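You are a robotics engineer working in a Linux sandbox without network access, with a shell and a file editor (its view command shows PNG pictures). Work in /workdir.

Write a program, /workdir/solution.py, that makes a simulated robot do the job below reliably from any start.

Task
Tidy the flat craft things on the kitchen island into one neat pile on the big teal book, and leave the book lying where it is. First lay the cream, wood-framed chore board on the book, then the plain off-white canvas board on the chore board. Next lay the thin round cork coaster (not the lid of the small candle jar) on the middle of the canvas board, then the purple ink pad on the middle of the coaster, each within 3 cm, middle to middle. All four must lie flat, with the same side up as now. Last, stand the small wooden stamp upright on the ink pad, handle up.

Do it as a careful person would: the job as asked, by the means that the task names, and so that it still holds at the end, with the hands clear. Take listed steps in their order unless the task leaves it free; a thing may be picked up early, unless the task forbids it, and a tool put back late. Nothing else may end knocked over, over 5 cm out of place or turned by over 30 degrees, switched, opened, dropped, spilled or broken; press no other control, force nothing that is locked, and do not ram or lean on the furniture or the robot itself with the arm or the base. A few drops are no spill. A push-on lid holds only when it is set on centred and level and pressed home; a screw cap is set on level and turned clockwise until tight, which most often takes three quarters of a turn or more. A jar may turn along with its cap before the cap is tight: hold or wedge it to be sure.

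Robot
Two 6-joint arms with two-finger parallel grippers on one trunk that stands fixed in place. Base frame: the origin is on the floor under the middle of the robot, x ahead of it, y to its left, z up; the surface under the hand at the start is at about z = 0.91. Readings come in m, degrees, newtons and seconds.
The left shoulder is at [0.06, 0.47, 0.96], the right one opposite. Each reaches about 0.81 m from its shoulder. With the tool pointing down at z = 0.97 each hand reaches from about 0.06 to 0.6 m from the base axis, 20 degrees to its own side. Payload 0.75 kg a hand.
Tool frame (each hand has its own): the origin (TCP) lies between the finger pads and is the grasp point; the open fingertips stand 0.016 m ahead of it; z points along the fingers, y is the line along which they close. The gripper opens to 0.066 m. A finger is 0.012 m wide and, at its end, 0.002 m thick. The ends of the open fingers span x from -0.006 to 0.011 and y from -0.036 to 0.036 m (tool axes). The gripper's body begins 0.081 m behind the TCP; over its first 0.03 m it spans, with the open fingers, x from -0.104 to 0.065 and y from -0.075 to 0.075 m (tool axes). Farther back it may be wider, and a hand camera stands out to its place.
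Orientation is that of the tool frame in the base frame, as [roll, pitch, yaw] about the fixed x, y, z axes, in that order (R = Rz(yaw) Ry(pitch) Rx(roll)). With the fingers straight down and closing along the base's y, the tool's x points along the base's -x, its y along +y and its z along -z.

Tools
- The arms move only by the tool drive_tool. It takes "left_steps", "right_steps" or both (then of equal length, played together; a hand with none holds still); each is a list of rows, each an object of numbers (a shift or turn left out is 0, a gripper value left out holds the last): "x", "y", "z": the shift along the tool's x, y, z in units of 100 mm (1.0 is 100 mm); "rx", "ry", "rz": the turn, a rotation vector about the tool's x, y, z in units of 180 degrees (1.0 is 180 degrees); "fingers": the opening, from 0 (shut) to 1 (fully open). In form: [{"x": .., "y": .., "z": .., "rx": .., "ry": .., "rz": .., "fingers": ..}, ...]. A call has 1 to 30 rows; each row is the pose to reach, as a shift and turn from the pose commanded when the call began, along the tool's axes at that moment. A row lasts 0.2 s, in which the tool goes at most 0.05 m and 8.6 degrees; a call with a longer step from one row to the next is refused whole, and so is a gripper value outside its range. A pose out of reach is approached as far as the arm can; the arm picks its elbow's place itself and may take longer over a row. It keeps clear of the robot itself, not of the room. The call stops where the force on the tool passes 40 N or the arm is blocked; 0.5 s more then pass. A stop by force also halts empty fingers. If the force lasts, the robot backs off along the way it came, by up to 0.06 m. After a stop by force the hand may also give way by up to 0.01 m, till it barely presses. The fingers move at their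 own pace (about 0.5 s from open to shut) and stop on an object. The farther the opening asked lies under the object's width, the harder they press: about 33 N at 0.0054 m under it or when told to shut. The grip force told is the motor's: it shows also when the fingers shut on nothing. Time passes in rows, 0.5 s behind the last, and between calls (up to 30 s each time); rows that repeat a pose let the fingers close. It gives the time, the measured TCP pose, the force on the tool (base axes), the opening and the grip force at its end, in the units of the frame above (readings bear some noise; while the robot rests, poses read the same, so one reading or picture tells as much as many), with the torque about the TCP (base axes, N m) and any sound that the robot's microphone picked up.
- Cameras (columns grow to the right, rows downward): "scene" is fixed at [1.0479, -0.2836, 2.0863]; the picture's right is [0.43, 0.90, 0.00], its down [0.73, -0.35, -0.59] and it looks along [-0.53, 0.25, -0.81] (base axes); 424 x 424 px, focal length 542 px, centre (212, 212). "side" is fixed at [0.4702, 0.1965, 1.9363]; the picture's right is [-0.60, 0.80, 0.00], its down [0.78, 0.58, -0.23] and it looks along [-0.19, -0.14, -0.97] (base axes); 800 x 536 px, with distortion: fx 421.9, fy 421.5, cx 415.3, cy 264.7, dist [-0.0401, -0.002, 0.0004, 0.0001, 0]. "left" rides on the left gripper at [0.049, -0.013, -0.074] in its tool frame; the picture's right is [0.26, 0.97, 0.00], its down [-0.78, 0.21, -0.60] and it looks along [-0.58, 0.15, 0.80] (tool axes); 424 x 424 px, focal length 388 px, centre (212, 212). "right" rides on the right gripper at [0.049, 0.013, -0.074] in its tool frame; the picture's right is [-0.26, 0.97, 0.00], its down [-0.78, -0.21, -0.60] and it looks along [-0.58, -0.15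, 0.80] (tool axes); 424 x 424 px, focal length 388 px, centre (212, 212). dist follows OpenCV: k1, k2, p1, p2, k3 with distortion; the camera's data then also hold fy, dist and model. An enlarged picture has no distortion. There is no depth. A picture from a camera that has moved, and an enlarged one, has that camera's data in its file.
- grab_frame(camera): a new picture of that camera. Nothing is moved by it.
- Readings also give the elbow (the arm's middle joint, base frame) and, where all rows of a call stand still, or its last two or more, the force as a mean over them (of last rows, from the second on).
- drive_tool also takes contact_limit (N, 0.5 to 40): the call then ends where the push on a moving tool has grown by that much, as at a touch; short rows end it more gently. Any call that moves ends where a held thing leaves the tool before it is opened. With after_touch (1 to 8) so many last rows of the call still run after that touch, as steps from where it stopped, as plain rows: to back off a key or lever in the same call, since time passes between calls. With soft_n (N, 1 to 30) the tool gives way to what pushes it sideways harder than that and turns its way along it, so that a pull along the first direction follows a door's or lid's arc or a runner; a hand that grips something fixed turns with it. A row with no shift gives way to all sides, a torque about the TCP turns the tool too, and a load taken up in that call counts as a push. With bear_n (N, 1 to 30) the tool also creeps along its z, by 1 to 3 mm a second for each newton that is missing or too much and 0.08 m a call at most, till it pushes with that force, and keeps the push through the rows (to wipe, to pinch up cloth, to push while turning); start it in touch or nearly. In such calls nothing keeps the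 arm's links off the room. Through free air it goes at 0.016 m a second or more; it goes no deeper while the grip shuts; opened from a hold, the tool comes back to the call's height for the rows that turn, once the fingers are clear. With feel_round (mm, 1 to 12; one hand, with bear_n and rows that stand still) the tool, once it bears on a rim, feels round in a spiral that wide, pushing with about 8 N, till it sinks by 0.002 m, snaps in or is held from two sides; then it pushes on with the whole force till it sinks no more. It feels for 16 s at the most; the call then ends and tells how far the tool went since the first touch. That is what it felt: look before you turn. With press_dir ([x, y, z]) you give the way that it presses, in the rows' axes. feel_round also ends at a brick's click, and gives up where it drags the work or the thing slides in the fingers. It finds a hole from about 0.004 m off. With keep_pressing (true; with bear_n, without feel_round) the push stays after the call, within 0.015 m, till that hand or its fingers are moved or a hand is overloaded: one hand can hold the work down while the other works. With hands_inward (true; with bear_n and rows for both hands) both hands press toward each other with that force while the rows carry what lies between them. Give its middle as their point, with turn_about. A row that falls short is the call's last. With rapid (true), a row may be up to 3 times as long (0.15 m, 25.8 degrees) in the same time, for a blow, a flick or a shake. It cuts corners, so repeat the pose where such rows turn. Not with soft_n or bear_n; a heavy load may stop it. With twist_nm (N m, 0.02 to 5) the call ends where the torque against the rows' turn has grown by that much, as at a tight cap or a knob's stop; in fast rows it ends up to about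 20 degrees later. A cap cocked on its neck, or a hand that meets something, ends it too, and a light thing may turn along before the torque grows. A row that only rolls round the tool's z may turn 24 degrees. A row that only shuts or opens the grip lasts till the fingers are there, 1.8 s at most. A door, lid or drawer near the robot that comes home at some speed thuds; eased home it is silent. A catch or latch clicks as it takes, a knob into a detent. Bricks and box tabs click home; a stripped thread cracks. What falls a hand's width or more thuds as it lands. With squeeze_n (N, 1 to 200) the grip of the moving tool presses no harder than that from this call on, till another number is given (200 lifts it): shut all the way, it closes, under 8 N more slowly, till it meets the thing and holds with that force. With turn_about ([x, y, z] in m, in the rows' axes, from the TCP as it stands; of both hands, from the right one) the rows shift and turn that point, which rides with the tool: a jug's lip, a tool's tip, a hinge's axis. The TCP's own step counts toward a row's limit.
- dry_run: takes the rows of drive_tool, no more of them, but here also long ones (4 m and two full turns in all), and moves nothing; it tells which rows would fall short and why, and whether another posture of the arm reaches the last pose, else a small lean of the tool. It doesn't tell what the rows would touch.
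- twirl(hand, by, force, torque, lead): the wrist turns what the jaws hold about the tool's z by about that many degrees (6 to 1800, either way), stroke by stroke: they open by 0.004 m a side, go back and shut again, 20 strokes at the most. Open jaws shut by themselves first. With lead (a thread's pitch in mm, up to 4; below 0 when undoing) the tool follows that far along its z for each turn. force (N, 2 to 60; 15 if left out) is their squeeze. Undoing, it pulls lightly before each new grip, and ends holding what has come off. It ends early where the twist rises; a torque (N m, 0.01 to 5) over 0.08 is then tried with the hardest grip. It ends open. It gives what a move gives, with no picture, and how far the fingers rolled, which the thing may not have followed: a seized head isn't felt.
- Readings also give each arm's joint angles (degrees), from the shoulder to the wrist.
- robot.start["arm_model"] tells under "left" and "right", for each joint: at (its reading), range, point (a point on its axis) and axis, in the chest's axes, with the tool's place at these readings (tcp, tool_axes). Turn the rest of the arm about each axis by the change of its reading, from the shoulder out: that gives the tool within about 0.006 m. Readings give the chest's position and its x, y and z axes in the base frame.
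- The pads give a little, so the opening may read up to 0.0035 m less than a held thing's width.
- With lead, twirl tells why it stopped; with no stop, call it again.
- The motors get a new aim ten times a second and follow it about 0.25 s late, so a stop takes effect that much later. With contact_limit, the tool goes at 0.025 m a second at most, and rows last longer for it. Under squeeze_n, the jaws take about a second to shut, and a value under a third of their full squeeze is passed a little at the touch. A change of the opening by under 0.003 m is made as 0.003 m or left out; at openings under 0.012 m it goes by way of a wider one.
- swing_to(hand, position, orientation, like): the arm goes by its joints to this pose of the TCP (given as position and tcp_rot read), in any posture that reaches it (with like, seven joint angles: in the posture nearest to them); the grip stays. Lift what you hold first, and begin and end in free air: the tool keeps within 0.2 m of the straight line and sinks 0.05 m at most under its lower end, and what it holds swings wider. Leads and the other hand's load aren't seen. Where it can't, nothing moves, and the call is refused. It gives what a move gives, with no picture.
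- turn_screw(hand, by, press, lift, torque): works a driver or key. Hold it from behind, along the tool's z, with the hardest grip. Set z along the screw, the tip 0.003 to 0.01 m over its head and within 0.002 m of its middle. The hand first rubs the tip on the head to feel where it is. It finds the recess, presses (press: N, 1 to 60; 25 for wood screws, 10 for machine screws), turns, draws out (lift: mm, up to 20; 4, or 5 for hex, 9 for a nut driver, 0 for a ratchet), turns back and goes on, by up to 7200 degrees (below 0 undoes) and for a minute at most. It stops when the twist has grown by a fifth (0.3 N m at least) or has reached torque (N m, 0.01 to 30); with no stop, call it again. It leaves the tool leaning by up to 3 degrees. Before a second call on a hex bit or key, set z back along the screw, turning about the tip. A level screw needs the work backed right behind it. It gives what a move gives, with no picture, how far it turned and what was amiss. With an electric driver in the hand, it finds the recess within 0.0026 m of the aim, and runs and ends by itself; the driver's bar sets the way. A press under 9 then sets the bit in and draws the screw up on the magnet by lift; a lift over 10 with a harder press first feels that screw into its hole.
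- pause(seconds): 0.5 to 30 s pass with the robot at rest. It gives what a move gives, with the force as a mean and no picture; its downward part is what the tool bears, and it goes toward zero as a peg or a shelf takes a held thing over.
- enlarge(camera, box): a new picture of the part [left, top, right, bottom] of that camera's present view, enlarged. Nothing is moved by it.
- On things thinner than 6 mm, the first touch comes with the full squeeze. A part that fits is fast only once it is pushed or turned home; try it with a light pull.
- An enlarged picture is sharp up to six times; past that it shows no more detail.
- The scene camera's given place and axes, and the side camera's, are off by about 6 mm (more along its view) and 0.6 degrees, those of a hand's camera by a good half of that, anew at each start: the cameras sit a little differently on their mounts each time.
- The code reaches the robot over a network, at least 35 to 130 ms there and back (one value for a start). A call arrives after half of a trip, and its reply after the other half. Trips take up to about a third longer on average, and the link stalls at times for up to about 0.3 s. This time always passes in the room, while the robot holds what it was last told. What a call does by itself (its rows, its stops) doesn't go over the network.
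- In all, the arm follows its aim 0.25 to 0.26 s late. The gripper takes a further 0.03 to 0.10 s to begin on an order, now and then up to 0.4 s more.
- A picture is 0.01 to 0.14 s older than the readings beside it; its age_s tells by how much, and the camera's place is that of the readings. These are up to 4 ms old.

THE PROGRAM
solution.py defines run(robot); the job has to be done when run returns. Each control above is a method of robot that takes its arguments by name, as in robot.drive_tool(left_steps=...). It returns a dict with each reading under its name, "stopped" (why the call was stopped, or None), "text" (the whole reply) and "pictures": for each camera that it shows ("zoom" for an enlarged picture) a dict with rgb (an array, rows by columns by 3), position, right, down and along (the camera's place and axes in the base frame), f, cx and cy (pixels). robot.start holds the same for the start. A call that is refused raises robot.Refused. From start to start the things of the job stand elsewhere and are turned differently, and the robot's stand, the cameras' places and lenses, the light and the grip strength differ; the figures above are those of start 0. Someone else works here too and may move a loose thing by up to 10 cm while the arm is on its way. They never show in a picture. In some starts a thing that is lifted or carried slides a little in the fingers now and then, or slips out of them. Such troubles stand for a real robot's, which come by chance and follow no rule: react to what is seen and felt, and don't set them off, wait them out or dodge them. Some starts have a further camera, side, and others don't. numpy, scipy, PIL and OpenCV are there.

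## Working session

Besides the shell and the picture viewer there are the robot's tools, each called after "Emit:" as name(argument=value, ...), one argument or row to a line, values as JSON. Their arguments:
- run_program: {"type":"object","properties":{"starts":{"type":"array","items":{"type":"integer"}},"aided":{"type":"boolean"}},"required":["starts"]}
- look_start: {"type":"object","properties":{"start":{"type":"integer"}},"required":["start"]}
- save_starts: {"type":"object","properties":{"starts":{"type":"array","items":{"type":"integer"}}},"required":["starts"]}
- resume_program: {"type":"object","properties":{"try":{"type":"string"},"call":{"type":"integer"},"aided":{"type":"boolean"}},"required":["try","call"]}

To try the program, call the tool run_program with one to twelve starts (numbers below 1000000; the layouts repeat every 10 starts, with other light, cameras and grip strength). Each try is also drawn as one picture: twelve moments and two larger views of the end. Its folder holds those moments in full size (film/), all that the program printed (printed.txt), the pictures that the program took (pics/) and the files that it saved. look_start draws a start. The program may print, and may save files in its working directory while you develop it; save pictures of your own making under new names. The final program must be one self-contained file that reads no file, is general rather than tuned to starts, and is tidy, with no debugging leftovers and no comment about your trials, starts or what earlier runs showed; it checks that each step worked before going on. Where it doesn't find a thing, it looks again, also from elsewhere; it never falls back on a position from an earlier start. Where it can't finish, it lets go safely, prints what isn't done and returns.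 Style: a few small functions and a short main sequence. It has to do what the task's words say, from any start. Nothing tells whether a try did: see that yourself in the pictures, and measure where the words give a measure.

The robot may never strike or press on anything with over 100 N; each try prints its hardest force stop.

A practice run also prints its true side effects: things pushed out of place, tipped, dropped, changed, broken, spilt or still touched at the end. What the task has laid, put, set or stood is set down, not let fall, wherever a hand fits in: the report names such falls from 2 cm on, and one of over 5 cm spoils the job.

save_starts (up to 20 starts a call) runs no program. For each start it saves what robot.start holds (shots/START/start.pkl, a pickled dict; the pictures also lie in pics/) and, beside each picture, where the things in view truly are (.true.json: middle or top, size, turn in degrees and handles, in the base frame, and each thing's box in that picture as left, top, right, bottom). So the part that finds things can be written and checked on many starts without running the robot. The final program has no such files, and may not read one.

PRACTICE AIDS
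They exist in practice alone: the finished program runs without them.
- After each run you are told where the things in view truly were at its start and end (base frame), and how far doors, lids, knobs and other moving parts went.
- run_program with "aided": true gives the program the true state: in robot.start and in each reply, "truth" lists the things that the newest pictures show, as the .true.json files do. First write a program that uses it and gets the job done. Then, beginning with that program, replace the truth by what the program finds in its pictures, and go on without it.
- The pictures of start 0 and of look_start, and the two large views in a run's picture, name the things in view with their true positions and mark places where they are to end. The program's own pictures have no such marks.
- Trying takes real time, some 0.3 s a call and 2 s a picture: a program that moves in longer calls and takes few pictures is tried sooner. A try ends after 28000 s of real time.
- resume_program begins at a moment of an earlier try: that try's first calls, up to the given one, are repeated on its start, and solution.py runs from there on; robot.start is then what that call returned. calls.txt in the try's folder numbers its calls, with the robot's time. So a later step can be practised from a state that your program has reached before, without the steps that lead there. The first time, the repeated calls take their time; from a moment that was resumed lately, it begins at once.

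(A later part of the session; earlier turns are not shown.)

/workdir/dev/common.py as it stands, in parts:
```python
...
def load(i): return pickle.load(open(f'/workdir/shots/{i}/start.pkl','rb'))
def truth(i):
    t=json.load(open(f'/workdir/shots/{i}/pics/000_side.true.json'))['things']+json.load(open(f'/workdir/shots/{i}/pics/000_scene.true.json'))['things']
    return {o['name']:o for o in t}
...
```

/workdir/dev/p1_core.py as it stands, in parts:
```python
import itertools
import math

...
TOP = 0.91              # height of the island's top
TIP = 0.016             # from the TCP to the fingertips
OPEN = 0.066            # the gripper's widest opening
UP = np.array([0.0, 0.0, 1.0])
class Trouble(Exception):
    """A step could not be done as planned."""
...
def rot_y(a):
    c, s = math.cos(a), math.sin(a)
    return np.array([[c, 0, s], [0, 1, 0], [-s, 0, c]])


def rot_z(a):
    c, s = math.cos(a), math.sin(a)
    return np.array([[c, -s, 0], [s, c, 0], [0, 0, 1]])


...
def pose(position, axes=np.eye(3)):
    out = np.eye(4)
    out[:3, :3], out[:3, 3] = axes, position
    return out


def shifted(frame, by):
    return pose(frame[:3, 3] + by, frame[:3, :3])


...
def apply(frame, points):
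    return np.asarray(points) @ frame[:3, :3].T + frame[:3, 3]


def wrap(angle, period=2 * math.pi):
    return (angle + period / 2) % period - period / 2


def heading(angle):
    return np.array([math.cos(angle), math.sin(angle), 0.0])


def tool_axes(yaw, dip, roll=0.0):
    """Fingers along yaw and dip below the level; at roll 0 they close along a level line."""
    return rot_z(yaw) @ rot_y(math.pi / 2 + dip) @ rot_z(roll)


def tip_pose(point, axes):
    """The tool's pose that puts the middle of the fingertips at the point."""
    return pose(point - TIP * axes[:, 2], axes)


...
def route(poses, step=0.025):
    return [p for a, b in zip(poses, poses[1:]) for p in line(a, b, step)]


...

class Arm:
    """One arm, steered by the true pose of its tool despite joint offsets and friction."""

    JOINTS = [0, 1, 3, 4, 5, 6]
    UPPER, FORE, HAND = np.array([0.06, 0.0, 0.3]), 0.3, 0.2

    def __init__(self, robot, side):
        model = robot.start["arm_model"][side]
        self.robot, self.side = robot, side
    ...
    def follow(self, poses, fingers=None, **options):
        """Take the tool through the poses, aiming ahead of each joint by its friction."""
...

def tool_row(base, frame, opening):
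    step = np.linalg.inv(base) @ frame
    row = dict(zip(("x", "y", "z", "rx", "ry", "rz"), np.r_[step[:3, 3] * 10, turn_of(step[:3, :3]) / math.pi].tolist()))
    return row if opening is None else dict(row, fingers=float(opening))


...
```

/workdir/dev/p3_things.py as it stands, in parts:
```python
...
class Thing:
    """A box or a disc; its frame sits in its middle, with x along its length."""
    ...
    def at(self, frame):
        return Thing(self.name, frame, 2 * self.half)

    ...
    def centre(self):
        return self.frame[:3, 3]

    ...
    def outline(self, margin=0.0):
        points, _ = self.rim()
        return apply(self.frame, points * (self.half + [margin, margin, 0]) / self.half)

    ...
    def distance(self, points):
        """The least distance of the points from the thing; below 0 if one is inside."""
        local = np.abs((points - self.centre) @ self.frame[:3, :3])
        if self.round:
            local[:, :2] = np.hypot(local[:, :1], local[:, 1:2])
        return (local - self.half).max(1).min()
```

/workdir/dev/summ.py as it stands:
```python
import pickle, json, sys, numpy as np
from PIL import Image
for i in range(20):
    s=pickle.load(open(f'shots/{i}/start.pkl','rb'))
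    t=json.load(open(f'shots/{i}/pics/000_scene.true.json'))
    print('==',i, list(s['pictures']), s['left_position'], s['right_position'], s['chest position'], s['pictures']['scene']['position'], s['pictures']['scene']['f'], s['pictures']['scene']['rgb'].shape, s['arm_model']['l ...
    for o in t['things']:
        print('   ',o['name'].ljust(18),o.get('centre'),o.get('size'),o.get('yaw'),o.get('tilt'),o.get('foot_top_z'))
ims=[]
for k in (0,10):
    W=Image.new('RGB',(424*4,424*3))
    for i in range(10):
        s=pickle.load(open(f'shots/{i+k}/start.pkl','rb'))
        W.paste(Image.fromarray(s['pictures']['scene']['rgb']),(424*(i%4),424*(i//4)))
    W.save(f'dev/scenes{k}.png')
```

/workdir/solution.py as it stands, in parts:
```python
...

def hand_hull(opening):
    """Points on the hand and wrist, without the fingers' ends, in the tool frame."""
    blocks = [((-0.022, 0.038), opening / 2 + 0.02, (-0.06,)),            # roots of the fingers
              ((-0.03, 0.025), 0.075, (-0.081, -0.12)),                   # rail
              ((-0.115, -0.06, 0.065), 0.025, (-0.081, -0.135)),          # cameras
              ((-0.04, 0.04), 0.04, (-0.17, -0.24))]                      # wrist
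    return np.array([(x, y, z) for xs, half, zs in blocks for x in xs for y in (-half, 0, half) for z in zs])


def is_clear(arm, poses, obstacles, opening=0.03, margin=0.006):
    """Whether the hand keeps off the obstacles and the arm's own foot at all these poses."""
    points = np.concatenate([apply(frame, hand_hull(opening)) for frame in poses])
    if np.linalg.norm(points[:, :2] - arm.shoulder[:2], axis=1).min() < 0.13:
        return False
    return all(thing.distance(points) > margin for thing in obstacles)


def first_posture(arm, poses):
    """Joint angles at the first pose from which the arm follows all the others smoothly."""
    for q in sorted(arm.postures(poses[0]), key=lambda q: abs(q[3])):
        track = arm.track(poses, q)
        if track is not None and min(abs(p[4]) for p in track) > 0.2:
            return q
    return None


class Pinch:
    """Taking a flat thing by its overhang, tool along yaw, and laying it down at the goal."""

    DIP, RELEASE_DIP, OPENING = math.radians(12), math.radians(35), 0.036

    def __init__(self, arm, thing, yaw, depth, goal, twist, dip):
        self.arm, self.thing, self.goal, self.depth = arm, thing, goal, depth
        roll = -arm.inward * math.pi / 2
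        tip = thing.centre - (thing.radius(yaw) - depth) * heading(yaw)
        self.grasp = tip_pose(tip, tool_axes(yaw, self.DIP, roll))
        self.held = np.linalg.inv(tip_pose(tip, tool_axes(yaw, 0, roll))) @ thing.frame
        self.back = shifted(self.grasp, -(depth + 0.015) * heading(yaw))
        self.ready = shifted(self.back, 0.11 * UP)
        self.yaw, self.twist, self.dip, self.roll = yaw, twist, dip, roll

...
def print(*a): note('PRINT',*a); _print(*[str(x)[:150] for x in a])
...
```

```bash
cd /workdir && python3 dev/lagfit2.py; python3 dev/summ.py | grep -v '^==' | awk '{print $1,$2,$3}' | cut -c1-18 | sed 's/\[.*//' | sort | uniq -c; python3 dev/summ.py | head -110 | cut -c1-110
```

```text
0 1 drive 27 [-0.24  0.  ] sd 0.16 raw -0.24 0.16 lever 0.0 0.0
0 1 swing 51 [-0.23  0.  ] sd 0.09 raw -0.23 0.09 lever 0.0 0.0
0 -1 drive 31 [0.18 0.  ] sd 0.12 raw 0.18 0.12 lever 0.0 0.0
0 -1 swing 40 [0.23 0.  ] sd 0.13 raw 0.23 0.13 lever 0.0 0.0
1 1 drive 60 [-0.7   2.48] sd 0.32 raw 0.33 0.38 lever 0.2 0.56
1 1 swing 49 [-0.24  1.13] sd 0.12 raw 0.26 0.15 lever 0.2 0.5
1 -1 drive 40 [0.38 4.33] sd 0.23 raw 2.03 0.49 lever 0.2 0.55
1 -1 swing 37 [-0.25  6.22] sd 0.24 raw 1.69 0.55 lever 0.18 0.4
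2 1 drive 57 [-0.36  0.25] sd 0.31 raw -0.29 0.31 lever 0.07 0.34
2 1 swing 40 [-0.44  0.61] sd 0.21 raw -0.27 0.21 lever 0.16 0.34
2 -1 drive 97 [0.85 0.15] sd 0.36 raw 0.89 0.36 lever 0.19 0.35
2 -1 swing 48 [0.52 0.82] sd 0.25 raw 0.78 0.25 lever 0.27 0.37
3 1 drive 25 [-0.22  3.77] sd 0.24 raw 0.02 0.28 lever -0.07 0.09
3 1 swing 30 [-0.28  8.87] sd 0.22 raw -0.31 0.27 lever -0.01 0.07
3 -1 drive 21 [0.38 2.33] sd 0.23 raw 0.43 0.26 lever -0.07 0.08
3 -1 swing 25 [0.16 6.73] sd 0.13 raw 0.51 0.21 lever 0.0 0.08
4 1 drive 83 [-0.31  1.68] sd 0.22 raw -0.31 0.23 lever -0.07 0.09
4 1 swing 17 [-0.24  2.21] sd 0.13 raw -0.27 0.15 lever -0.08 0.01
4 -1 drive 72 [0.41 3.6 ] sd 0.26 raw 0.33 0.29 lever -0.09 0.06
4 -1 swing 60 [0.35 2.02] sd 0.19 raw 0.39 0.2 lever -0.06 0.08
5 1 drive 40 [-0.35  0.  ] sd 0.24 raw -0.35 0.24 lever 0.0 0.0
5 1 swing 51 [-0.23  0.  ] sd 0.17 raw -0.23 0.17 lever 0.0 0.0
5 -1 drive 43 [0.12 0.  ] sd 0.29 raw 0.12 0.29 lever 0.0 0.0
5 -1 swing 44 [0.27 0.  ] sd 0.18 raw 0.27 0.18 lever 0.0 0.0
     20 canvas board 
     18 cedar candle 
     20 chore board 
     20 chore stamp 
     19 cork candle lid
     20 cork coaster 
     20 first atlas book
      3 gadget drawer 
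      2 hobnail glass 
     20 ink pad 
== 0 ['scene', 'right', 'left', 'side'] [0.3122, 0.1672, 1.1186] [0.2796, -0.0796, 1.1186] [0.0001, -0.0, 0.96
    chore board        [0.344, 0.251, 0.913] [0.14, 0.2, 0.006] 88.0 0 [0.91, 0.916]
    first atlas book   [0.415, 0.08, 0.924] [0.028, 0.17, 0.27] -179.0 90 [0.91, 0.938]
    canvas board       [0.39, -0.131, 0.912] [0.21, 0.148, 0.004] 162.0 0 [0.91, 0.914]
    cork coaster       [0.324, -0.317, 0.913] [0.096, 0.096, 0.006] -85.0 0 [0.91, 0.916]
    ink pad            [0.624, 0.292, 0.916] [0.08, 0.056, 0.012] 5.0 0 [0.91, 0.922]
    chore stamp        [0.629, 0.12, 0.939] [0.044, 0.024, 0.058] -140.0 0 [0.91, 0.968]
    cork candle lid    [0.58, -0.265, 0.968] [0.067, 0.067, 0.02] 90.0 0 [0.957, 0.978]
    cedar candle       [0.58, -0.265, 0.935] [0.07, 0.07, 0.05] 115.0 0 [0.91, 0.96]
== 1 ['scene', 'right', 'left', 'side'] [0.3121, 0.1688, 1.1183] [0.2857, -0.0512, 1.1175] [-0.0001, -0.0001, 
    chore board        [0.385, 0.262, 0.913] [0.14, 0.2, 0.006] 135.0 0 [0.91, 0.916]
    first atlas book   [0.415, 0.03, 0.924] [0.028, 0.17, 0.27] -179.0 90 [0.91, 0.938]
    canvas board       [0.384, -0.171, 0.912] [0.21, 0.148, 0.004] -179.0 0 [0.91, 0.914]
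    cork coaster       [0.45, -0.356, 0.913] [0.096, 0.096, 0.006] -31.0 0 [0.91, 0.916]
    ink pad            [0.638, 0.266, 0.916] [0.08, 0.056, 0.012] 18.0 0 [0.91, 0.922]
    chore stamp        [0.578, 0.188, 0.939] [0.044, 0.024, 0.058] 69.0 0 [0.91, 0.968]
    cork candle lid    [0.58, -0.315, 0.968] [0.067, 0.067, 0.02] 90.0 0 [0.957, 0.978]
    cedar candle       [0.58, -0.315, 0.935] [0.07, 0.07, 0.05] 115.0 0 [0.91, 0.96]
== 2 ['scene', 'right', 'left', 'side'] [0.2742, 0.2253, 1.1569] [0.2806, -0.0759, 1.1176] [0.0, -0.0, 0.96] [
    chore board        [0.364, 0.285, 0.913] [0.14, 0.2, 0.006] 3.0 0 [0.91, 0.916]
    first atlas book   [0.415, 0.08, 0.924] [0.028, 0.17, 0.27] -179.0 90 [0.91, 0.938]
    canvas board       [0.342, -0.104, 0.912] [0.21, 0.148, 0.004] -4.0 0 [0.91, 0.914]
    cork coaster       [0.384, -0.301, 0.913] [0.096, 0.096, 0.006] 79.0 0 [0.91, 0.916]
    ink pad            [0.613, 0.3, 0.916] [0.08, 0.056, 0.012] 93.0 0 [0.91, 0.922]
    chore stamp        [0.609, 0.207, 0.939] [0.044, 0.024, 0.058] 14.0 0 [0.91, 0.968]
    cork candle lid    [0.58, -0.265, 0.968] [0.067, 0.067, 0.02] 90.0 0 [0.957, 0.978]
    cedar candle       [0.58, -0.265, 0.935] [0.07, 0.07, 0.05] 115.0 0 [0.91, 0.96]
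== 3 ['scene', 'right', 'left', 'side'] [0.2645, 0.1194, 1.1188] [0.2672, -0.1129, 1.1183] [0.0001, 0.0, 0.96]
    chore board        [0.407, 0.263, 0.913] [0.14, 0.2, 0.006] 74.0 0 [0.91, 0.916]
    first atlas book   [0.465, 0.03, 0.924] [0.028, 0.17, 0.27] -179.0 90 [0.91, 0.938]
    canvas board       [0.446, -0.152, 0.912] [0.21, 0.148, 0.004] -2.0 0 [0.91, 0.914]
    cork coaster       [0.382, -0.343, 0.913] [0.096, 0.096, 0.006] -135.0 0 [0.91, 0.916]
    ink pad            [0.579, 0.233, 0.916] [0.08, 0.056, 0.012] 91.0 0 [0.91, 0.922]
    chore stamp        [0.694, 0.081, 0.939] [0.044, 0.024, 0.058] 142.0 0 [0.91, 0.968]
    cork candle lid    [0.63, -0.315, 0.968] [0.067, 0.067, 0.02] 90.0 0 [0.957, 0.978]
== 4 ['scene', 'right', 'left', 'side'] [0.2926, 0.1993, 1.1588] [0.2839, -0.0614, 1.1181] [0.0001, -0.0001, 0
    chore board        [0.338, 0.313, 0.913] [0.14, 0.2, 0.006] 155.0 0 [0.91, 0.916]
    first atlas book   [0.415, 0.08, 0.924] [0.028, 0.17, 0.27] -179.0 90 [0.91, 0.938]
    canvas board       [0.372, -0.139, 0.912] [0.21, 0.148, 0.004] -158.0 0 [0.91, 0.914]
    cork coaster       [0.371, -0.312, 0.913] [0.096, 0.096, 0.006] -77.0 0 [0.91, 0.916]
    ink pad            [0.624, 0.288, 0.916] [0.08, 0.056, 0.012] 33.0 0 [0.91, 0.922]
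    chore stamp        [0.528, 0.281, 0.939] [0.044, 0.024, 0.058] 67.0 0 [0.91, 0.968]
    cork candle lid    [0.58, -0.265, 0.968] [0.067, 0.067, 0.02] 90.0 0 [0.957, 0.978]
    cedar candle       [0.58, -0.265, 0.935] [0.07, 0.07, 0.05] 115.0 0 [0.91, 0.96]
== 5 ['scene', 'right', 'left', 'side'] [0.3011, 0.1878, 1.151] [0.2869, -0.0446, 1.1177] [0.0001, 0.0001, 0.9
    chore board        [0.351, 0.315, 0.913] [0.14, 0.2, 0.006] 163.0 0 [0.91, 0.916]
    first atlas book   [0.415, 0.08, 0.924] [0.028, 0.17, 0.27] -179.0 90 [0.91, 0.938]
    canvas board       [0.402, -0.129, 0.912] [0.21, 0.148, 0.004] -6.0 0 [0.91, 0.914]
    cork coaster       [0.313, -0.296, 0.913] [0.096, 0.096, 0.006] -3.0 0 [0.91, 0.916]
    ink pad            [0.537, 0.316, 0.916] [0.08, 0.056, 0.012] -13.0 0 [0.91, 0.922]
    chore stamp        [0.642, 0.184, 0.939] [0.044, 0.024, 0.058] 97.0 0 [0.91, 0.968]
    cork candle lid    [0.58, -0.265, 0.968] [0.067, 0.067, 0.02] 90.0 0 [0.957, 0.978]
    cedar candle       [0.58, -0.265, 0.935] [0.07, 0.07, 0.05] 115.0 0 [0.91, 0.96]
== 6 ['scene', 'right', 'left', 'side'] [0.3038, 0.2878, 1.1198] [0.2851, -0.0558, 1.1178] [0.0, -0.0001, 0.95
    chore board        [0.379, 0.367, 0.913] [0.14, 0.2, 0.006] 71.0 0 [0.91, 0.916]
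    first atlas book   [0.415, 0.13, 0.924] [0.028, 0.17, 0.27] -179.0 90 [0.91, 0.938]
    canvas board       [0.372, -0.069, 0.912] [0.21, 0.148, 0.004] -179.0 0 [0.91, 0.914]
    cork coaster       [0.452, -0.271, 0.915] [0.096, 0.096, 0.006] -84.0 2 [0.91, 0.919]
    ink pad            [0.615, 0.365, 0.916] [0.08, 0.056, 0.012] 18.0 0 [0.91, 0.922]
    chore stamp        [0.598, 0.171, 0.939] [0.044, 0.024, 0.058] 19.0 0 [0.91, 0.968]
    cork candle lid    [0.58, -0.215, 0.968] [0.067, 0.067, 0.02] 90.0 0 [0.957, 0.978]
    cedar candle       [0.58, -0.215, 0.935] [0.07, 0.07, 0.05] 115.0 0 [0.91, 0.96]
== 7 ['scene', 'right', 'left', 'side'] [0.2996, 0.1893, 1.1193] [0.2874, -0.042, 1.1176] [-0.0, -0.0001, 0.96
    chore board        [0.418, 0.318, 0.913] [0.14, 0.2, 0.006] 128.0 0 [0.91, 0.916]
    first atlas book   [0.465, 0.08, 0.924] [0.028, 0.17, 0.27] -179.0 90 [0.91, 0.938]
    canvas board       [0.419, -0.124, 0.912] [0.21, 0.148, 0.004] 168.0 0 [0.91, 0.914]
    cork coaster       [0.423, -0.301, 0.913] [0.096, 0.096, 0.006] 98.0 0 [0.91, 0.916]
    ink pad            [0.611, 0.287, 0.916] [0.08, 0.056, 0.012] 130.0 0 [0.91, 0.922]
    chore stamp        [0.705, 0.272, 0.939] [0.044, 0.024, 0.058] 140.0 0 [0.91, 0.968]
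    cork candle lid    [0.63, -0.265, 0.968] [0.067, 0.067, 0.02] 90.0 0 [0.957, 0.978]
    gadget drawer      [0.548, 0.021, 0.768] None None None None
    cedar candle       [0.63, -0.265, 0.935] [0.07, 0.07, 0.05] 115.0 0 [0.91, 0.96]
== 8 ['scene', 'right', 'left', 'side'] [0.3264, 0.263, 1.1192] [0.2837, -0.0632, 1.1175] [-0.0, -0.0001, 0.96
    chore board        [0.418, 0.302, 0.913] [0.14, 0.2, 0.006] -29.0 0 [0.91, 0.916]
    first atlas book   [0.415, 0.08, 0.924] [0.028, 0.17, 0.27] -179.0 90 [0.91, 0.938]
    canvas board       [0.372, -0.107, 0.912] [0.21, 0.148, 0.004] 180.0 0 [0.91, 0.914]
    cork coaster       [0.419, -0.309, 0.913] [0.096, 0.096, 0.006] 84.0 0 [0.91, 0.916]
    ink pad            [0.619, 0.329, 0.916] [0.08, 0.056, 0.012] -38.0 0 [0.91, 0.922]
    chore stamp        [0.575, 0.242, 0.939] [0.044, 0.024, 0.058] 96.0 0 [0.91, 0.968]
    cork candle lid    [0.58, -0.265, 0.968] [0.067, 0.067, 0.02] 90.0 0 [0.957, 0.978]
    cedar candle       [0.58, -0.265, 0.935] [0.07, 0.07, 0.05] 115.0 0 [0.91, 0.96]
== 9 ['scene', 'right', 'left', 'side'] [0.2627, 0.1242, 1.1185] [0.2761, -0.0894, 1.1183] [0.0001, 0.0, 0.960
    chore board        [0.404, 0.263, 0.913] [0.14, 0.2, 0.006] -106.0 0 [0.91, 0.916]
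    first atlas book   [0.415, 0.03, 0.924] [0.028, 0.17, 0.27] -179.0 90 [0.91, 0.938]
    canvas board       [0.39, -0.19, 0.912] [0.21, 0.148, 0.004] 90.0 0 [0.91, 0.914]
    cork coaster       [0.448, -0.356, 0.913] [0.096, 0.096, 0.006] 84.0 0 [0.91, 0.916]
    ink pad            [0.662, 0.242, 0.916] [0.08, 0.056, 0.012] -154.0 0 [0.91, 0.922]
    chore stamp        [0.624, 0.113, 0.939] [0.044, 0.024, 0.058] 41.0 0 [0.91, 0.968]
    cork candle lid    [0.58, -0.315, 0.968] [0.067, 0.067, 0.02] 90.0 0 [0.957, 0.978]
    cedar candle       [0.58, -0.315, 0.935] [0.07, 0.07, 0.05] 115.0 0 [0.91, 0.96]
== 10 ['scene', 'right', 'left', 'side'] [0.2982, 0.1917, 1.1187] [0.3, -0.4697, 1.1573] [-0.0001, -0.0, 0.96]
    chore board        [0.344, 0.251, 0.913] [0.14, 0.2, 0.006] 88.0 0 [0.91, 0.916]
    first atlas book   [0.415, 0.08, 0.924] [0.028, 0.17, 0.27] -179.0 90 [0.91, 0.938]
    canvas board       [0.39, -0.131, 0.912] [0.21, 0.148, 0.004] 162.0 0 [0.91, 0.914]
    cork coaster       [0.324, -0.317, 0.913] [0.096, 0.096, 0.006] -85.0 0 [0.91, 0.916]
    ink pad            [0.624, 0.292, 0.916] [0.08, 0.056, 0.012] 5.0 0 [0.91, 0.922]
    chore stamp        [0.629, 0.12, 0.939] [0.044, 0.024, 0.058] -140.0 0 [0.91, 0.968]
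    cork candle lid    [0.58, -0.265, 0.968] [0.067, 0.067, 0.02] 90.0 0 [0.957, 0.978]
    cedar candle       [0.58, -0.265, 0.935] [0.07, 0.07, 0.05] 115.0 0 [0.91, 0.96]
    hobnail glass      [0.45, -0.59, 0.804] [0.083, 0.082, 0.138] 90.0 0 [0.735, 0.873]
== 11 ['scene', 'right', 'left', 'side'] [0.306, 0.1798, 1.119] [0.2765, -0.0883, 1.1183] [0.0, 0.0, 0.96] [ 0
    chore board        [0.385, 0.262, 0.913] [0.14, 0.2, 0.006] 135.0 0 [0.91, 0.916]
    first atlas book   [0.415, 0.03, 0.924] [0.028, 0.17, 0.27] -179.0 90 [0.91, 0.938]
    canvas board       [0.384, -0.171, 0.912] [0.21, 0.148, 0.004] -179.0 0 [0.91, 0.914]
    cork coaster       [0.45, -0.356, 0.913] [0.096, 0.096, 0.006] -31.0 0 [0.91, 0.916]
    ink pad            [0.638, 0.266, 0.916] [0.08, 0.056, 0.012] 18.0 0 [0.91, 0.922]
    chore stamp        [0.578, 0.188, 0.939] [0.044, 0.024, 0.058] 69.0 0 [0.91, 0.968]
    cork candle lid    [0.58, -0.315, 0.968] [0.067, 0.067, 0.02] 90.0 0 [0.957, 0.978]
    cedar candle       [0.58, -0.315, 0.935] [0.07, 0.07, 0.05] 115.0 0 [0.91, 0.96]
== 12 ['scene', 'right', 'left', 'side'] [0.303, 0.185, 1.12] [0.2869, -0.0448, 1.1175] [0.0, 0.0, 0.96] [ 0.7Exception ignored on flushing sys.stdout:
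BrokenPipeError: [Errno 32] Broken pipe
```

```bash
cd /workdir && mkdir -p dev/old && cp dev/p*.py dev/exp*.py dev/old/ && python3 - <<'E'
s=open('dev/p1_core.py').read()
a=s.index('class Arm:'); b=s.index('def tool_row')
new='''def hand_hull(opening):
    """Points on the hand and wrist, without the fingers' ends, in the tool frame."""
    blocks = [((-0.022, 0.038), opening / 2 + 0.02, (-0.06,)),            # roots of the fingers
              ((-0.03, 0.025), 0.075, (-0.081, -0.12)),                   # rail
              ((-0.115, -0.06, 0.065), 0.025, (-0.081, -0.135)),          # cameras
              ((-0.04, 0.04), 0.04, (-0.17, -0.24))]                      # wrist
    return np.array([(x, y, z) for xs, half, zs in blocks for x in xs for y in (-half, 0, half) for z in zs])


class Arm:
    """One arm, steered by the true pose of its tool despite joint offsets, sag and friction."""

    JOINTS = [0, 1, 3, 4, 5, 6]
    UPPER, FORE, HAND = np.array([0.06, 0.0, 0.3]), 0.3, 0.2
    SAG = np.radians([0, 3.0, 1.0, 3.5, 2.6, 0])                # per metre of the hand's lever
    FRICTION = np.radians([0.22, 0.5, 0.58, 0.3, 0.35, 0.24])
    HULL = np.r_[hand_hull(OPEN), [(0, -OPEN / 2, TIP), (0, OPEN / 2, TIP)]]

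    def __init__(self, robot, side):
        model = robot.start["arm_model"][side]
        self.robot, self.side = robot, side
        self.inward = -1 if side == "left" else 1
        self.mirror = np.array([self.inward, 1, 1, self.inward, 1, self.inward])
        self.shoulder = np.add(model["point"][1], robot.start["chest position"])
        self.limits = np.radians(model["range"])[self.JOINTS]
        self.offset = np.zeros(6)           # true joint angles less the read ones
        self.mount = np.eye(4)              # the hand camera's true pose in its given one
        self.read(robot.start)
        self.forget_aim()

    def forward(self, q):
        a = q * self.mirror
        upper = rot_z(a[0]) @ rot_y(a[1])
        fore = upper @ rot_y(a[2])
        axes = fore @ rot_z(a[3]) @ rot_y(a[4]) @ rot_z(a[5])
        return pose(self.shoulder + upper @ self.UPPER + self.FORE * fore[:, 2] + self.HAND * axes[:, 2], axes)

    def postures(self, frame):
        """The joint angles, with the wrist bent either way, that truly reach this pose."""
        x, y, z = frame[:3, 3] - self.HAND * frame[:3, 2] - self.shoulder
        upper, span = math.hypot(*self.UPPER), math.hypot(x, y, z)
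        bend = (span ** 2 - upper ** 2 - self.FORE ** 2) / (2 * upper * self.FORE)
        if abs(bend) > 0.95:
            return []
        bend, crook = math.acos(bend), math.atan2(self.UPPER[0], self.UPPER[2])
        lean = math.acos(z / span) - math.atan2(self.FORE * math.sin(bend), upper + self.FORE * math.cos(bend))
        waist = math.atan2(y, x)
        w = (rot_z(waist) @ rot_y(lean + bend)).T @ frame[:3, :3]
        a = np.array([waist, lean - crook, bend + crook,
                      math.atan2(w[1, 2], w[0, 2]), math.acos(np.clip(w[2, 2], -1, 1)), math.atan2(w[2, 1], -w[2, 0])])
        flipped = a * [1, 1, 1, 1, -1, 1] + [0, 0, 0, math.pi, 0, math.pi]
        both = [wrap(b * self.mirror - self.offset) for b in (a, flipped)]
        return [q for q in both if np.all((q > self.limits[:, 0] + 0.05) & (q < self.limits[:, 1] - 0.05))]

    def track(self, poses, q):
        """The joint angles along the poses, starting near q; None where the arm can't follow."""
        out = []
        for frame in poses:
            near = [p for p in self.postures(frame) if np.abs(p - q).max() < 0.6]
            if not near:
                return None
            q = near[0]
            out.append(q)
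        return out

    def true_pose(self, q):
        return self.forward(q + self.offset)

    @property
    def tool(self):
        return self.true_pose(self.q)

    def slack(self, q):
        """How far gravity keeps each joint from its aim, and how much farther friction can."""
        heights = np.array([apply(self.forward(p), (0, 0, -0.1))[2] for p in (q, *(q + 0.01 * np.eye(6)))])
        lever = (heights[0] - heights[1:]) / 0.01
        return self.SAG * lever, self.FRICTION + self.SAG * np.abs(lever) * [0, 0.33, 0, 0, 0, 0]

    def aim_for(self, goal):
        """The command that brings the joints from the last goal to this one."""
        sag, friction = self.slack(goal)
        self.drag = np.clip(self.drag + 4 * (goal - self.goal), -friction, friction)
        self.goal = goal
        return goal - sag + self.drag

    def forget_aim(self):
        self.goal, self.drag = self.q, np.zeros(6)
        self.aim = self.aim_for(self.q)

    def read(self, reply):
        self.q = np.radians(reply[self.side + "_joint angles"])[self.JOINTS]
        self.width = reply[self.side + "_grip_width"]

    def drive(self, aims, opening=None, **options):
        """Command these joint angles one after the other."""
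        frames = route([self.forward(q) for q in (self.aim, *aims)], 0.036)
        base = self.forward(self.aim)
        for first in range(0, len(frames), 30):
            part = frames[first:first + 30]
            steps = [tool_row(base, frame, opening) for frame in part]
            reply = self.robot.drive_tool(**{self.side + "_steps": steps}, **options)
            self.read(reply)
            if reply["stopped"]:
                self.forget_aim()
                raise Trouble(f"the {self.side} arm was stopped: {reply['stopped']}")
            base = part[-1]
        self.aim = aims[-1]

    def move(self, *poses, step=0.025, opening=None):
        """Take the tool through the poses along straight lines."""
        goals = self.track(route([self.true_pose(self.goal), *poses], step), self.goal)
        if goals is None:
            raise Trouble(f"the {self.side} arm can't follow its path")
        self.drive([self.aim_for(goal) for goal in goals], opening)

    def settle(self, within=0.0015, tries=4):
        """Work off what friction and sag have left of the last move."""
        for _ in range(tries):
            if np.linalg.norm((self.tool - self.true_pose(self.goal))[:3, 3]) < within:
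                return
            (sag, friction), miss = self.slack(self.goal), self.goal - self.q
            way, off = np.sign(miss), np.abs(miss) > 0.0015
            drag = way * np.maximum(way * (self.aim + sag - self.q), 0.7 * friction)
            self.drag = np.where(off, drag, self.drag)
            self.drive([np.where(off, self.goal - sag + drag, self.aim)] * 2)

    def grip(self, opening, **options):
        self.drive([self.aim] * 2, opening, **options)

    def lowest(self, q):
        return apply(self.true_pose(q), self.HULL)[:, 2].min()

    def raised(self, q, height):
        """The joint angles with the shoulder leant back until the whole hand is above that height."""
        while self.lowest(q) < height and q[1] > self.limits[1, 0] + 0.2:
            q = q - [0, 0.02, 0, 0, 0, 0]
        return q

    def lean(self, q, opening=None):
        """Turn the shoulder alone, to these joint angles."""
        if abs(q[1] - self.goal[1]) > 0.001 or opening is not None:
            self.drive([self.aim_for(p) for p in np.linspace(self.goal, q, 2 + int(abs(q[1] - self.goal[1]) / 0.05))[1:]], opening)

    def swing(self, q):
        """Go to these joint angles by the joints, in stages where that is refused."""
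        before = self.goal, self.drag
        aim = self.aim_for(q)
        frame = self.forward(aim)
        try:
            self.read(self.robot.swing_to(
                hand=self.side, position=frame[:3, 3].tolist(), like=np.insert(np.degrees(aim), 2, 0).tolist(),
                orientation=Rotation.from_matrix(frame[:3, :3]).as_euler("xyz", degrees=True).tolist()))
            self.aim = aim
        except self.robot.Refused as refusal:
            self.goal, self.drag = before
            if np.abs(q - self.goal).max() < 0.4:
                raise Trouble(f"the {self.side} arm can't swing there: {refusal}") from refusal
            self.swing((q + self.goal) / 2)
            self.swing(q)

    def travel(self, q, opening=None):
        """Go to these joint angles, passing over everything on the island."""
        if np.abs(q - self.goal).max() > 0.001:
            for height in np.arange(SAFE + 0.005, SAFE + 0.3, 0.02):
                start, end = self.raised(self.goal, height), self.raised(q, height)
                if min(map(self.lowest, np.linspace(start, end, 15))) > SAFE:
                    break
            self.lean(start)
            self.swing(end)
        self.lean(q, opening)

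    def park(self):
        """Go up and aside, out of the cameras' and the other arm's way."""
        self.travel(self.postures(pose([0.25, -0.5 * self.inward, 1.17], tool_axes(0, math.pi / 2)))[0])


'''
s=s[:a]+new+s[b:]
s=s.replace('dict(row, fingers=float(opening))','dict(row, fingers=opening / OPEN)')
s=s.replace("TIP = 0.016 ","SAFE = 1.05             # a hand above this height passes over all that stands on it\nTIP = 0.016 ")
open('dev/p1_core.py','w').write(s)
E
cat > dev/p5_plan.py <<'E'

# ---------------------------------------------------------------- planning

def is_clear(arm, poses, obstacles, opening=0.03, margin=0.006):
    """Whether the hand keeps off the obstacles and the arm's own foot at all these poses."""
    hull = hand_hull(opening)
    points = np.concatenate([apply(frame, hull) for frame in poses])
    if np.linalg.norm(points[:, :2] - arm.shoulder[:2], axis=1).min() < 0.13:
        return False
    return all(thing.distance(points) > margin for thing in obstacles)


def first_posture(arm, poses):
    """Joint angles at the first pose from which the arm follows all the others smoothly."""
    if not all(arm.postures(frame) for frame in poses):
        return None
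    for q in sorted(arm.postures(poses[0]), key=lambda q: abs(q[3])):
        track = arm.track(route(poses), q)
        if track is not None and min(abs(p[4]) for p in track) > 0.2:
            return q
    return None


class Carry:
    """A way for an arm to take a thing, turn it by twist and set its middle down at the goal."""

    def __init__(self, arm, thing, goal, yaw, dip, twist):
        self.arm, self.thing, self.goal = arm, thing, goal
        self.yaw, self.dip, self.twist = yaw, dip, twist

    def tool_for(self, centre, twist, clearance):
        """The tool's pose that holds the thing over a point, its lowest edge so high above where it lands."""
        frame, level = (pose(np.zeros(3), tool_axes(self.yaw + twist, dip, self.roll)) for dip in (self.dip, self.level))
        rim = self.thing.rim()[0]
        hanging = apply(frame @ self.held, rim)
        lowest = hanging[:, 2].argmin()
        lying = centre + (level @ self.held)[:3, :3] @ rim[lowest]
        return shifted(frame, lying - hanging[lowest] + clearance * UP)

    def path(self):
        """The poses from just above where the thing lies to just above the goal."""
        start = np.r_[self.thing.centre[:2], max(self.goal[2], self.thing.centre[2])]
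        return [self.tool_for(start + (self.goal - start) * k, self.twist * k, self.clearance) for k in np.linspace(0, 1, 7)]

    def posture(self, obstacles):
        """The joint angles to begin with, or None if the arm or the thing would hit something."""
        if not self.arm.postures(self.approach[-1]):
            return None
        path = self.path()
        poses = [*self.approach, *path, *self.release()]
        q = first_posture(self.arm, poses)
        if q is None or not is_clear(self.arm, route(poses), obstacles):
            return None
        underside = self.thing.rim()[0] * [1, 1, -1]
        swept = np.concatenate([apply(frame @ self.held, underside) for frame in route(path)])
        return q if all(thing.distance(swept) > 0.008 for thing in obstacles) else None


class Pinch(Carry):
    """Taking a flat thing by the faces of its overhang, and letting it slide off the lower finger."""

    GRIP_DIP, RELEASE_DIP = math.radians(12), math.radians(55)
    opening, clearance, level = 0.036, 0.016, 0.0

    def __init__(self, arm, thing, goal, yaw, dip, twist, depth):
        super().__init__(arm, thing, goal, yaw, dip, twist)
        self.roll = -arm.inward * math.pi / 2
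        tip = thing.centre - (thing.radius(yaw) - depth) * heading(yaw)
        grasp = tip_pose(tip, tool_axes(yaw, self.GRIP_DIP, self.roll))
        back = shifted(grasp, -(depth + 0.015) * heading(yaw))
        self.approach = [shifted(back, 0.03 * UP), back, grasp]
        self.held = np.linalg.inv(tip_pose(tip, tool_axes(yaw, 0, self.roll))) @ thing.frame

    def posture(self, obstacles):
        reaches_palm = apply(self.held, self.thing.rim()[0])[:, 2].min() < -0.055
        return None if reaches_palm else super().posture(obstacles)

    def release(self):
        """The poses that land the far edge, tip the open lower finger down and draw it out."""
        ahead = heading(self.yaw + self.twist)
        level = pose(np.zeros(3), tool_axes(self.yaw + self.twist, 0, self.roll))
        level = shifted(level, self.goal - (level @ self.held)[:3, 3])
        lying, tip = self.thing.at(level @ self.held), apply(level, (0, 0, TIP))
        depth = next(d for d in np.arange(0, 0.2, 0.001) if lying.distance(tip[None] - d * ahead) > 0)
        under = tip - depth * (1 - math.cos(self.RELEASE_DIP)) * ahead + (0.002 - lying.half[2]) * UP
        axes = tool_axes(self.yaw + self.twist, self.RELEASE_DIP, self.roll)
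        lowered = tip_pose(under + (OPEN / 2 + 0.002) * axes[:, 1] * np.sign(axes[2, 1]), axes)
        drawn = shifted(lowered, -(depth * math.cos(self.RELEASE_DIP) + 0.025) * ahead)
        return [self.tool_for(self.goal, self.twist, 0), lowered, drawn, shifted(drawn, 0.04 * UP - 0.01 * ahead)]


class Grasp(Carry):
    """Taking a thing between its sides, with the point that the fingers close on given."""

    opening = OPEN

    def __init__(self, arm, thing, goal, yaw, dip, twist, point, clearance):
        super().__init__(arm, thing, goal, yaw, dip, twist)
        self.roll, self.level, self.clearance = 0.0, dip, clearance
        grasp = pose(point, tool_axes(yaw, dip))
        self.away = -0.03 * grasp[:3, 2] + 0.015 * UP
        self.approach = [shifted(grasp, self.away), grasp]
        self.held = np.linalg.inv(grasp) @ thing.frame

    def release(self):
        landed = self.tool_for(self.goal, self.twist, 0)
        return [landed, shifted(landed, rot_z(self.twist) @ self.away)]


def twists(thing, goal_yaw, period):
    """Turns that leave the thing more or less square with the pile, and what being askew costs."""
    if thing.round or thing.name == "stamp":
        return [(0, twist) for twist in np.radians(np.arange(-90, 91, 15))]
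    square = wrap(goal_yaw - thing.yaw, period)
    return [(5 * abs(off), twist + off) for twist in (square, square - math.copysign(period, square))
            for off in np.radians([0, -10, 10, -25, 25, -45, 45, -70, 70])]


def pinches(arm, thing, goal, goal_yaw, edge, lane):
    """Ways to pinch the thing at the island's edge, where it lies or after a drag, with their costs."""
    deep, shallow, inside = (0.022, 0.017, 0.014) if thing.round else (0.032, 0.024, 0.022)
    for yaw in np.radians(np.arange(-50, 51, 10)):
        radius, gap = thing.radius(yaw), 0.005 + 0.008 * abs(math.sin(yaw))
        depth = radius - (thing.centre[0] - edge + gap) / math.cos(yaw)
        spots = []
        if depth >= shallow and thing.centre[0] - edge > inside and abs(thing.centre[1] - lane) < 0.06:
            spots.append((10 * max(0, deep - depth), thing, min(depth, deep)))
        x = edge - gap + (radius - deep) * math.cos(yaw)
        if x - edge > inside + 0.005:
            spots.append((0.4, thing.at(pose([x, lane, TOP + thing.half[2]], rot_z(thing.yaw))), deep))
        for (extra, lying, depth), (askew, twist), dip in itertools.product(
                spots, twists(thing, goal_yaw, math.pi), np.radians([8, 14, 20, 26])):
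            cost = extra + askew + 0.3 * abs(yaw) + 0.15 * abs(twist) + 2 * radius + 15 * radius * math.sin(dip)
            yield cost, partial(Pinch, arm, lying, goal, yaw, dip, twist, depth)


def grasps(arm, thing, goal, goal_yaw):
    """Ways to take the ink pad across its width or the stamp by its knob, with their costs."""
    outward = math.atan2(*(thing.centre - arm.shoulder)[1::-1])
    stamp = thing.name == "stamp"
    yaws = outward + np.radians(np.arange(-45, 46, 15)) if stamp else thing.yaw + np.array([0, math.pi])
    for yaw, dip, (askew, twist), clearance in itertools.product(
            yaws, np.radians(np.arange(15, 91, 5)), twists(thing, goal_yaw, math.pi / 2), (0.016, 0.04)):
        ahead = tool_axes(yaw, dip)[:, 2]
        if stamp:
            point = thing.centre + (thing.half[2] - KNOB) * UP - 0.004 * ahead
        else:
            point = thing.centre + (0.002 + 0.011 * math.cos(dip) - thing.half[2]) * UP - TIP * ahead
        cost = 0.1 * askew + 0.2 * abs(wrap(yaw - outward)) + 0.1 * abs(twist) + abs(dip - 1.1) + 10 * clearance
        yield cost, partial(Grasp, arm, thing, goal, yaw, dip, twist, point, clearance)


def cheapest(ways, obstacles):
    """The cheapest of the ways that works and the joint angles to begin it with, or None."""
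    for _, make in sorted(ways, key=lambda way: way[0]):
        carry = make()
        q = carry.posture(obstacles)
        if q is not None:
            return carry, q
    return None
E
sed -i 's/^import math$/import math\nfrom functools import partial/' dev/p1_core.py
sed -i 's/^ROUND = .*/&\nKNOB = 0.0105                   # radius of the ball on the stamp'"'"'s handle/' dev/p3_things.py
cat > dev/aid.py <<'E'

# ======== dev aid
NAMES={'book':'first atlas book','chore board':'chore board','canvas board':'canvas board','coaster':'cork coaster','ink pad':'ink pad','stamp':'chore stamp'}
def tthing(truth,n):
    o=truth[NAMES[n]]; yaw=math.radians(o['yaw']+(90 if n=='chore board' else 0))
    return Thing(n,pose(o['centre'],rot_z(math.radians(1) if n=='book' else yaw)))
def furniture(edge):
    return [Thing('island',pose([edge+0.5,0,TOP-0.3]),(1,2,0.6)),Thing('plate',pose([0,0,0.735]),(0.37,1.2,0.2))]
def lane_of(thing,book):
    side=1 if thing.centre[1]>book.centre[1] else -1
    return book.centre[1]+side*(np.abs(book.outline()[:,1]-book.centre[1]).max()+np.abs(thing.outline()[:,1]-thing.centre[1]).max()+0.018)
E
cat > dev/t_plan.py <<'E'
import sys,time; sys.path.insert(0,'/workdir'); sys.path.insert(0,'/workdir/dev')
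import common, solution as S, numpy as np
class Rb: pass
for i in range(10):
    r=Rb(); r.start=common.load(i); tr=common.truth(i)
    A={s:S.Arm(r,s) for s in('left','right')}; T={n:S.tthing(tr,n) for n in S.NAMES}; book=T['book']; edge=book.centre[0]-0.155; sup=book
    for n in list(S.NAMES)[1:]:
        t=T[n]; a=A['left' if t.centre[1]>book.centre[1] else 'right']; goal=np.r_[book.centre[:2],sup.top+t.half[2]]; t0=time.time()
        obs=S.furniture(edge)+[o for o in T.values() if o is not t]
        res=S.cheapest(S.grasps(A['left'],t,goal,book.yaw) if n in('ink pad','stamp') else S.pinches(a,t,goal,book.yaw,edge,S.lane_of(t,book)),obs)
        if res:
            p,q=res
            print(i,n.ljust(12),'phi',round(np.degrees(S.wrap(t.yaw,np.pi))),'drag',(p.thing.centre-t.centre)[:2].round(3),'in',round(p.thing.centre[0]-edge,3),'yaw,twist,dip',np.degrees([p.yaw,p.twist,p.dip]).round(),p.clearance,'askew',round(np.degrees(S.wrap(t.yaw+p.twist-book.yaw,np.pi))),np.degrees(q).round(),round(time.time()-t0,1))
        else: print(i,n,'NONE',time.time()-t0)
        sup=T[n]=t.at(S.pose(goal))
E
cat dev/p1_core.py dev/p2_calib.py dev/p3_things.py dev/p5_plan.py dev/aid.py > solution.py; python3 dev/t_plan.py
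```

```text
0 chore board  phi -2 drag [-0.021  0.008] in 0.063 yaw,twist,dip [0. 3. 8.] 0.016 askew 0 [107.   4. 148. -70.  87.  64.] 0.0
0 canvas board phi -18 drag [-0.057  0.003] in 0.073 yaw,twist,dip [ 0. 19.  8.] 0.016 askew 0 [101.  20. 121. -74.  87.  52.] 0.0
0 coaster      phi -85 drag [-0.043  0.244] in 0.021 yaw,twist,dip [ 0. 15. 26.] 0.016 askew -71 [ 98.  27. 108. -76.  87.  46.] 0.2
0 ink pad      phi 5 drag [0. 0.] in 0.364 yaw,twist,dip [ 5. -4. 65.] 0.016 askew 0 [ 22.  29.  68. -13.  61.  31.] 0.0
0 stamp        phi 40 drag [0. 0.] in 0.369 yaw,twist,dip [-32.   0.  50.] 0.016 askew 39 [32. 34. 60.  0. 46.  0.] 0.1
1 chore board  phi 45 drag [-0.083 -0.006] in 0.042 yaw,twist,dip [ 40. -44.   8.] 0.016 askew 0 [ 91.  30. 102. -52. 110.  54.] 0.1
1 canvas board phi 1 drag [-0.056  0.02 ] in 0.068 yaw,twist,dip [0. 0. 8.] 0.016 askew 0 [101.  17. 126. -74.  87.  54.] 0.0
1 coaster      phi -31 drag [-0.169  0.233] in 0.021 yaw,twist,dip [ 0.  0. 26.] 0.016 askew -32 [ 99.  20. 120. -76.  86.  51.] 0.2
1 ink pad NONE 1.0565681457519531
1 stamp        phi 69 drag [0. 0.] in 0.318 yaw,twist,dip [-29.   0.  65.] 0.016 askew 68 [29. 27. 65.  0. 62.  0.] 0.0
2 chore board  phi -87 drag [-0.073  0.004] in 0.031 yaw,twist,dip [ 30. -92.  14.] 0.016 askew 0 [  96.   18.  124.  126. -101. -120.] 0.1
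2 canvas board phi -4 drag [-0.014 -0.002] in 0.068 yaw,twist,dip [0. 5. 8.] 0.016 askew 0 [100.  23. 116. -75.  87.  50.] 0.0
2 coaster      phi 79 drag [-0.103  0.228] in 0.021 yaw,twist,dip [ 0. 15. 26.] 0.016 askew -87 [ 98.  27. 108. -76.  87.  46.] 0.2
2 ink pad      phi -87 drag [0. 0.] in 0.353 yaw,twist,dip [273.  -2.  60.] 0.04 askew -90 [  5.  43.  46.  30.  87. -82.] 0.1
2 stamp        phi 14 drag [0. 0.] in 0.349 yaw,twist,dip [-26.   0.  65.] 0.016 askew 13 [26. 32. 58.  0. 65.  0.] 0.0
3 chore board  phi -16 drag [-0.036 -0.033] in 0.061 yaw,twist,dip [-10.  17.   8.] 0.016 askew 0 [ 93.  -0. 156. -91.  76.  65.] 0.0
3 canvas board phi -2 drag [-0.068 -0.001] in 0.068 yaw,twist,dip [0. 3. 8.] 0.016 askew 0 [ 92.  16. 128. -81.  82.  54.] 0.0
3 coaster      phi 45 drag [-0.051  0.22 ] in 0.021 yaw,twist,dip [ 0. 15. 26.] 0.016 askew 59 [ 91.  20. 121. -82.  81.  51.] 0.2
3 ink pad      phi -89 drag [0. 0.] in 0.269 yaw,twist,dip [271.   0.  65.] 0.016 askew -90 [ 14.  39.  52.  24.  83. -76.] 0.0
3 stamp        phi -38 drag [0. 0.] in 0.384 yaw,twist,dip [-47. -15.  25.] 0.016 askew -54 [ 26.  43.  60.  55.  23. -62.] 0.2
4 chore board  phi 65 drag [-0.028 -0.007] in 0.05 yaw,twist,dip [ 40. -64.  14.] 0.016 askew 0 [ 91.  24. 113. -50. 106.  58.] 0.1
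4 canvas board phi 22 drag [-0.051  0.006] in 0.061 yaw,twist,dip [ 20. -11.   8.] 0.016 askew 10 [103.   6. 147. -91.  76.  62.] 0.2
4 coaster      phi -77 drag [-0.09   0.239] in 0.021 yaw,twist,dip [ 0. 15. 26.] 0.016 askew -63 [ 98.  27. 108. -76.  87.  46.] 0.2
4 ink pad      phi 33 drag [0. 0.] in 0.364 yaw,twist,dip [33. -7. 65.] 0.016 askew 25 [ 27.  38.  52. -22.  77.  62.] 0.1
4 stamp        phi 67 drag [0. 0.] in 0.268 yaw,twist,dip [-22.   0.  65.] 0.016 askew 66 [22. 10. 91.  0. 53.  0.] 0.0
5 chore board  phi 73 drag [-0.034 -0.014] in 0.057 yaw,twist,dip [ 40. -72.  14.] 0.016 askew 0 [ 91.  26. 111. -50. 107.  57.] 0.2
5 canvas board phi -6 drag [-0.073  0.019] in 0.069 yaw,twist,dip [0. 7. 8.] 0.016 askew 0 [100.  22. 117. -75.  87.  50.] 0.0
5 coaster      phi -3 drag [-0.032  0.223] in 0.021 yaw,twist,dip [ 0. 15. 26.] 0.016 askew 11 [ 98.  27. 108. -76.  87.  46.] 0.2
5 ink pad      phi -13 drag [0. 0.] in 0.277 yaw,twist,dip [-13.  14.  65.] 0.016 askew 0 [19. 10. 97. -4. 48.  8.] 0.0
5 stamp        phi -83 drag [0. 0.] in 0.382 yaw,twist,dip [-26.   0.  55.] 0.016 askew -84 [26. 33. 59.  0. 52.  0.] 0.1
6 chore board  phi -19 drag [-0.075 -0.033] in 0.044 yaw,twist,dip [30. 20. 14.] 0.016 askew 0 [ 96.  14. 132. -53.  99.  63.] 0.0
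6 canvas board phi 1 drag [-0.045  0.018] in 0.067 yaw,twist,dip [20.  0.  8.] 0.016 askew 0 [ 99.  15. 130. -92.  74.  54.] 0.0
6 coaster NONE 0.2369213104248047
6 ink pad      phi 18 drag [0. 0.] in 0.355 yaw,twist,dip [ 18. -17.  65.] 0.016 askew 0 [ 17.  25.  75. -16.  60.  40.] 0.0
6 stamp        phi 19 drag [0. 0.] in 0.338 yaw,twist,dip [-29.   0.  65.] 0.016 askew 18 [29. 34. 55.  0. 67.  0.] 0.0
7 chore board  phi 38 drag [-0.057 -0.016] in 0.051 yaw,twist,dip [ 30. -37.   8.] 0.016 askew 0 [ 87.  18. 125. -61.  96.  57.] 0.0
7 canvas board phi -12 drag [-0.039  0.004] in 0.07 yaw,twist,dip [ 0. 13.  8.] 0.016 askew 0 [ 92.  21. 120. -81.  82.  51.] 0.0
7 coaster      phi -82 drag [-0.092  0.228] in 0.021 yaw,twist,dip [ 0. 75. 14.] 0.016 askew -8 [  90.   26.  109.   99.  -82. -135.] 0.2
7 ink pad      phi -50 drag [0. 0.] in 0.301 yaw,twist,dip [310. -39.  65.] 0.016 askew -90 [ 12.  29.  69.  17.  63. -43.] 0.0
7 stamp        phi -40 drag [0. 0.] in 0.395 yaw,twist,dip [-17.   0.  50.] 0.016 askew -41 [17. 36. 57.  0. 47.  0.] 0.1
8 chore board  phi 61 drag [-0.111  0.005] in 0.047 yaw,twist,dip [ 40. -60.  14.] 0.016 askew 0 [ 91.  24. 114. -50. 106.  58.] 0.1
8 canvas board phi 0 drag [-0.045  0.008] in 0.067 yaw,twist,dip [10.  1.  8.] 0.016 askew 0 [101.  17. 128. -82.  81.  54.] 0.0
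8 coaster      phi 84 drag [-0.138  0.236] in 0.021 yaw,twist,dip [ 0. 15. 26.] 0.016 askew -82 [ 98.  27. 108. -76.  87.  46.] 0.2
8 ink pad      phi -38 drag [0. 0.] in 0.359 yaw,twist,dip [-38.  39.  65.] 0.04 askew 0 [  9.  26.  73.  14.  59. -34.] 0.2
8 stamp        phi -84 drag [0. 0.] in 0.315 yaw,twist,dip [-24.   0.  65.] 0.016 askew -85 [24. 22. 75.  0. 59.  0.] 0.0
9 chore board  phi -16 drag [-0.077 -0.033] in 0.067 yaw,twist,dip [ 0. 17. 14.] 0.016 askew 0 [105.   8. 143. -71.  87.  62.] 0.0
9 canvas board phi -90 drag [-0.093  0.01 ] in 0.037 yaw,twist,dip [ 0. 91. 14.] 0.016 askew 0 [ 102.   14.  132.  107.  -87. -123.] 0.0
9 coaster      phi 84 drag [-0.167  0.233] in 0.021 yaw,twist,dip [ 0.  0. 26.] 0.016 askew 83 [ 99.  20. 120. -76.  86.  51.] 0.2
9 ink pad      phi 26 drag [0. 0.] in 0.402 yaw,twist,dip [ 26. -25.  50.] 0.016 askew 0 [ 33.  43.  50. -36.  68.  67.] 0.0
9 stamp        phi 41 drag [0. 0.] in 0.364 yaw,twist,dip [-32.   0.  50.] 0.016 askew 40 [32. 34. 60.  0. 46.  0.] 0.1
```

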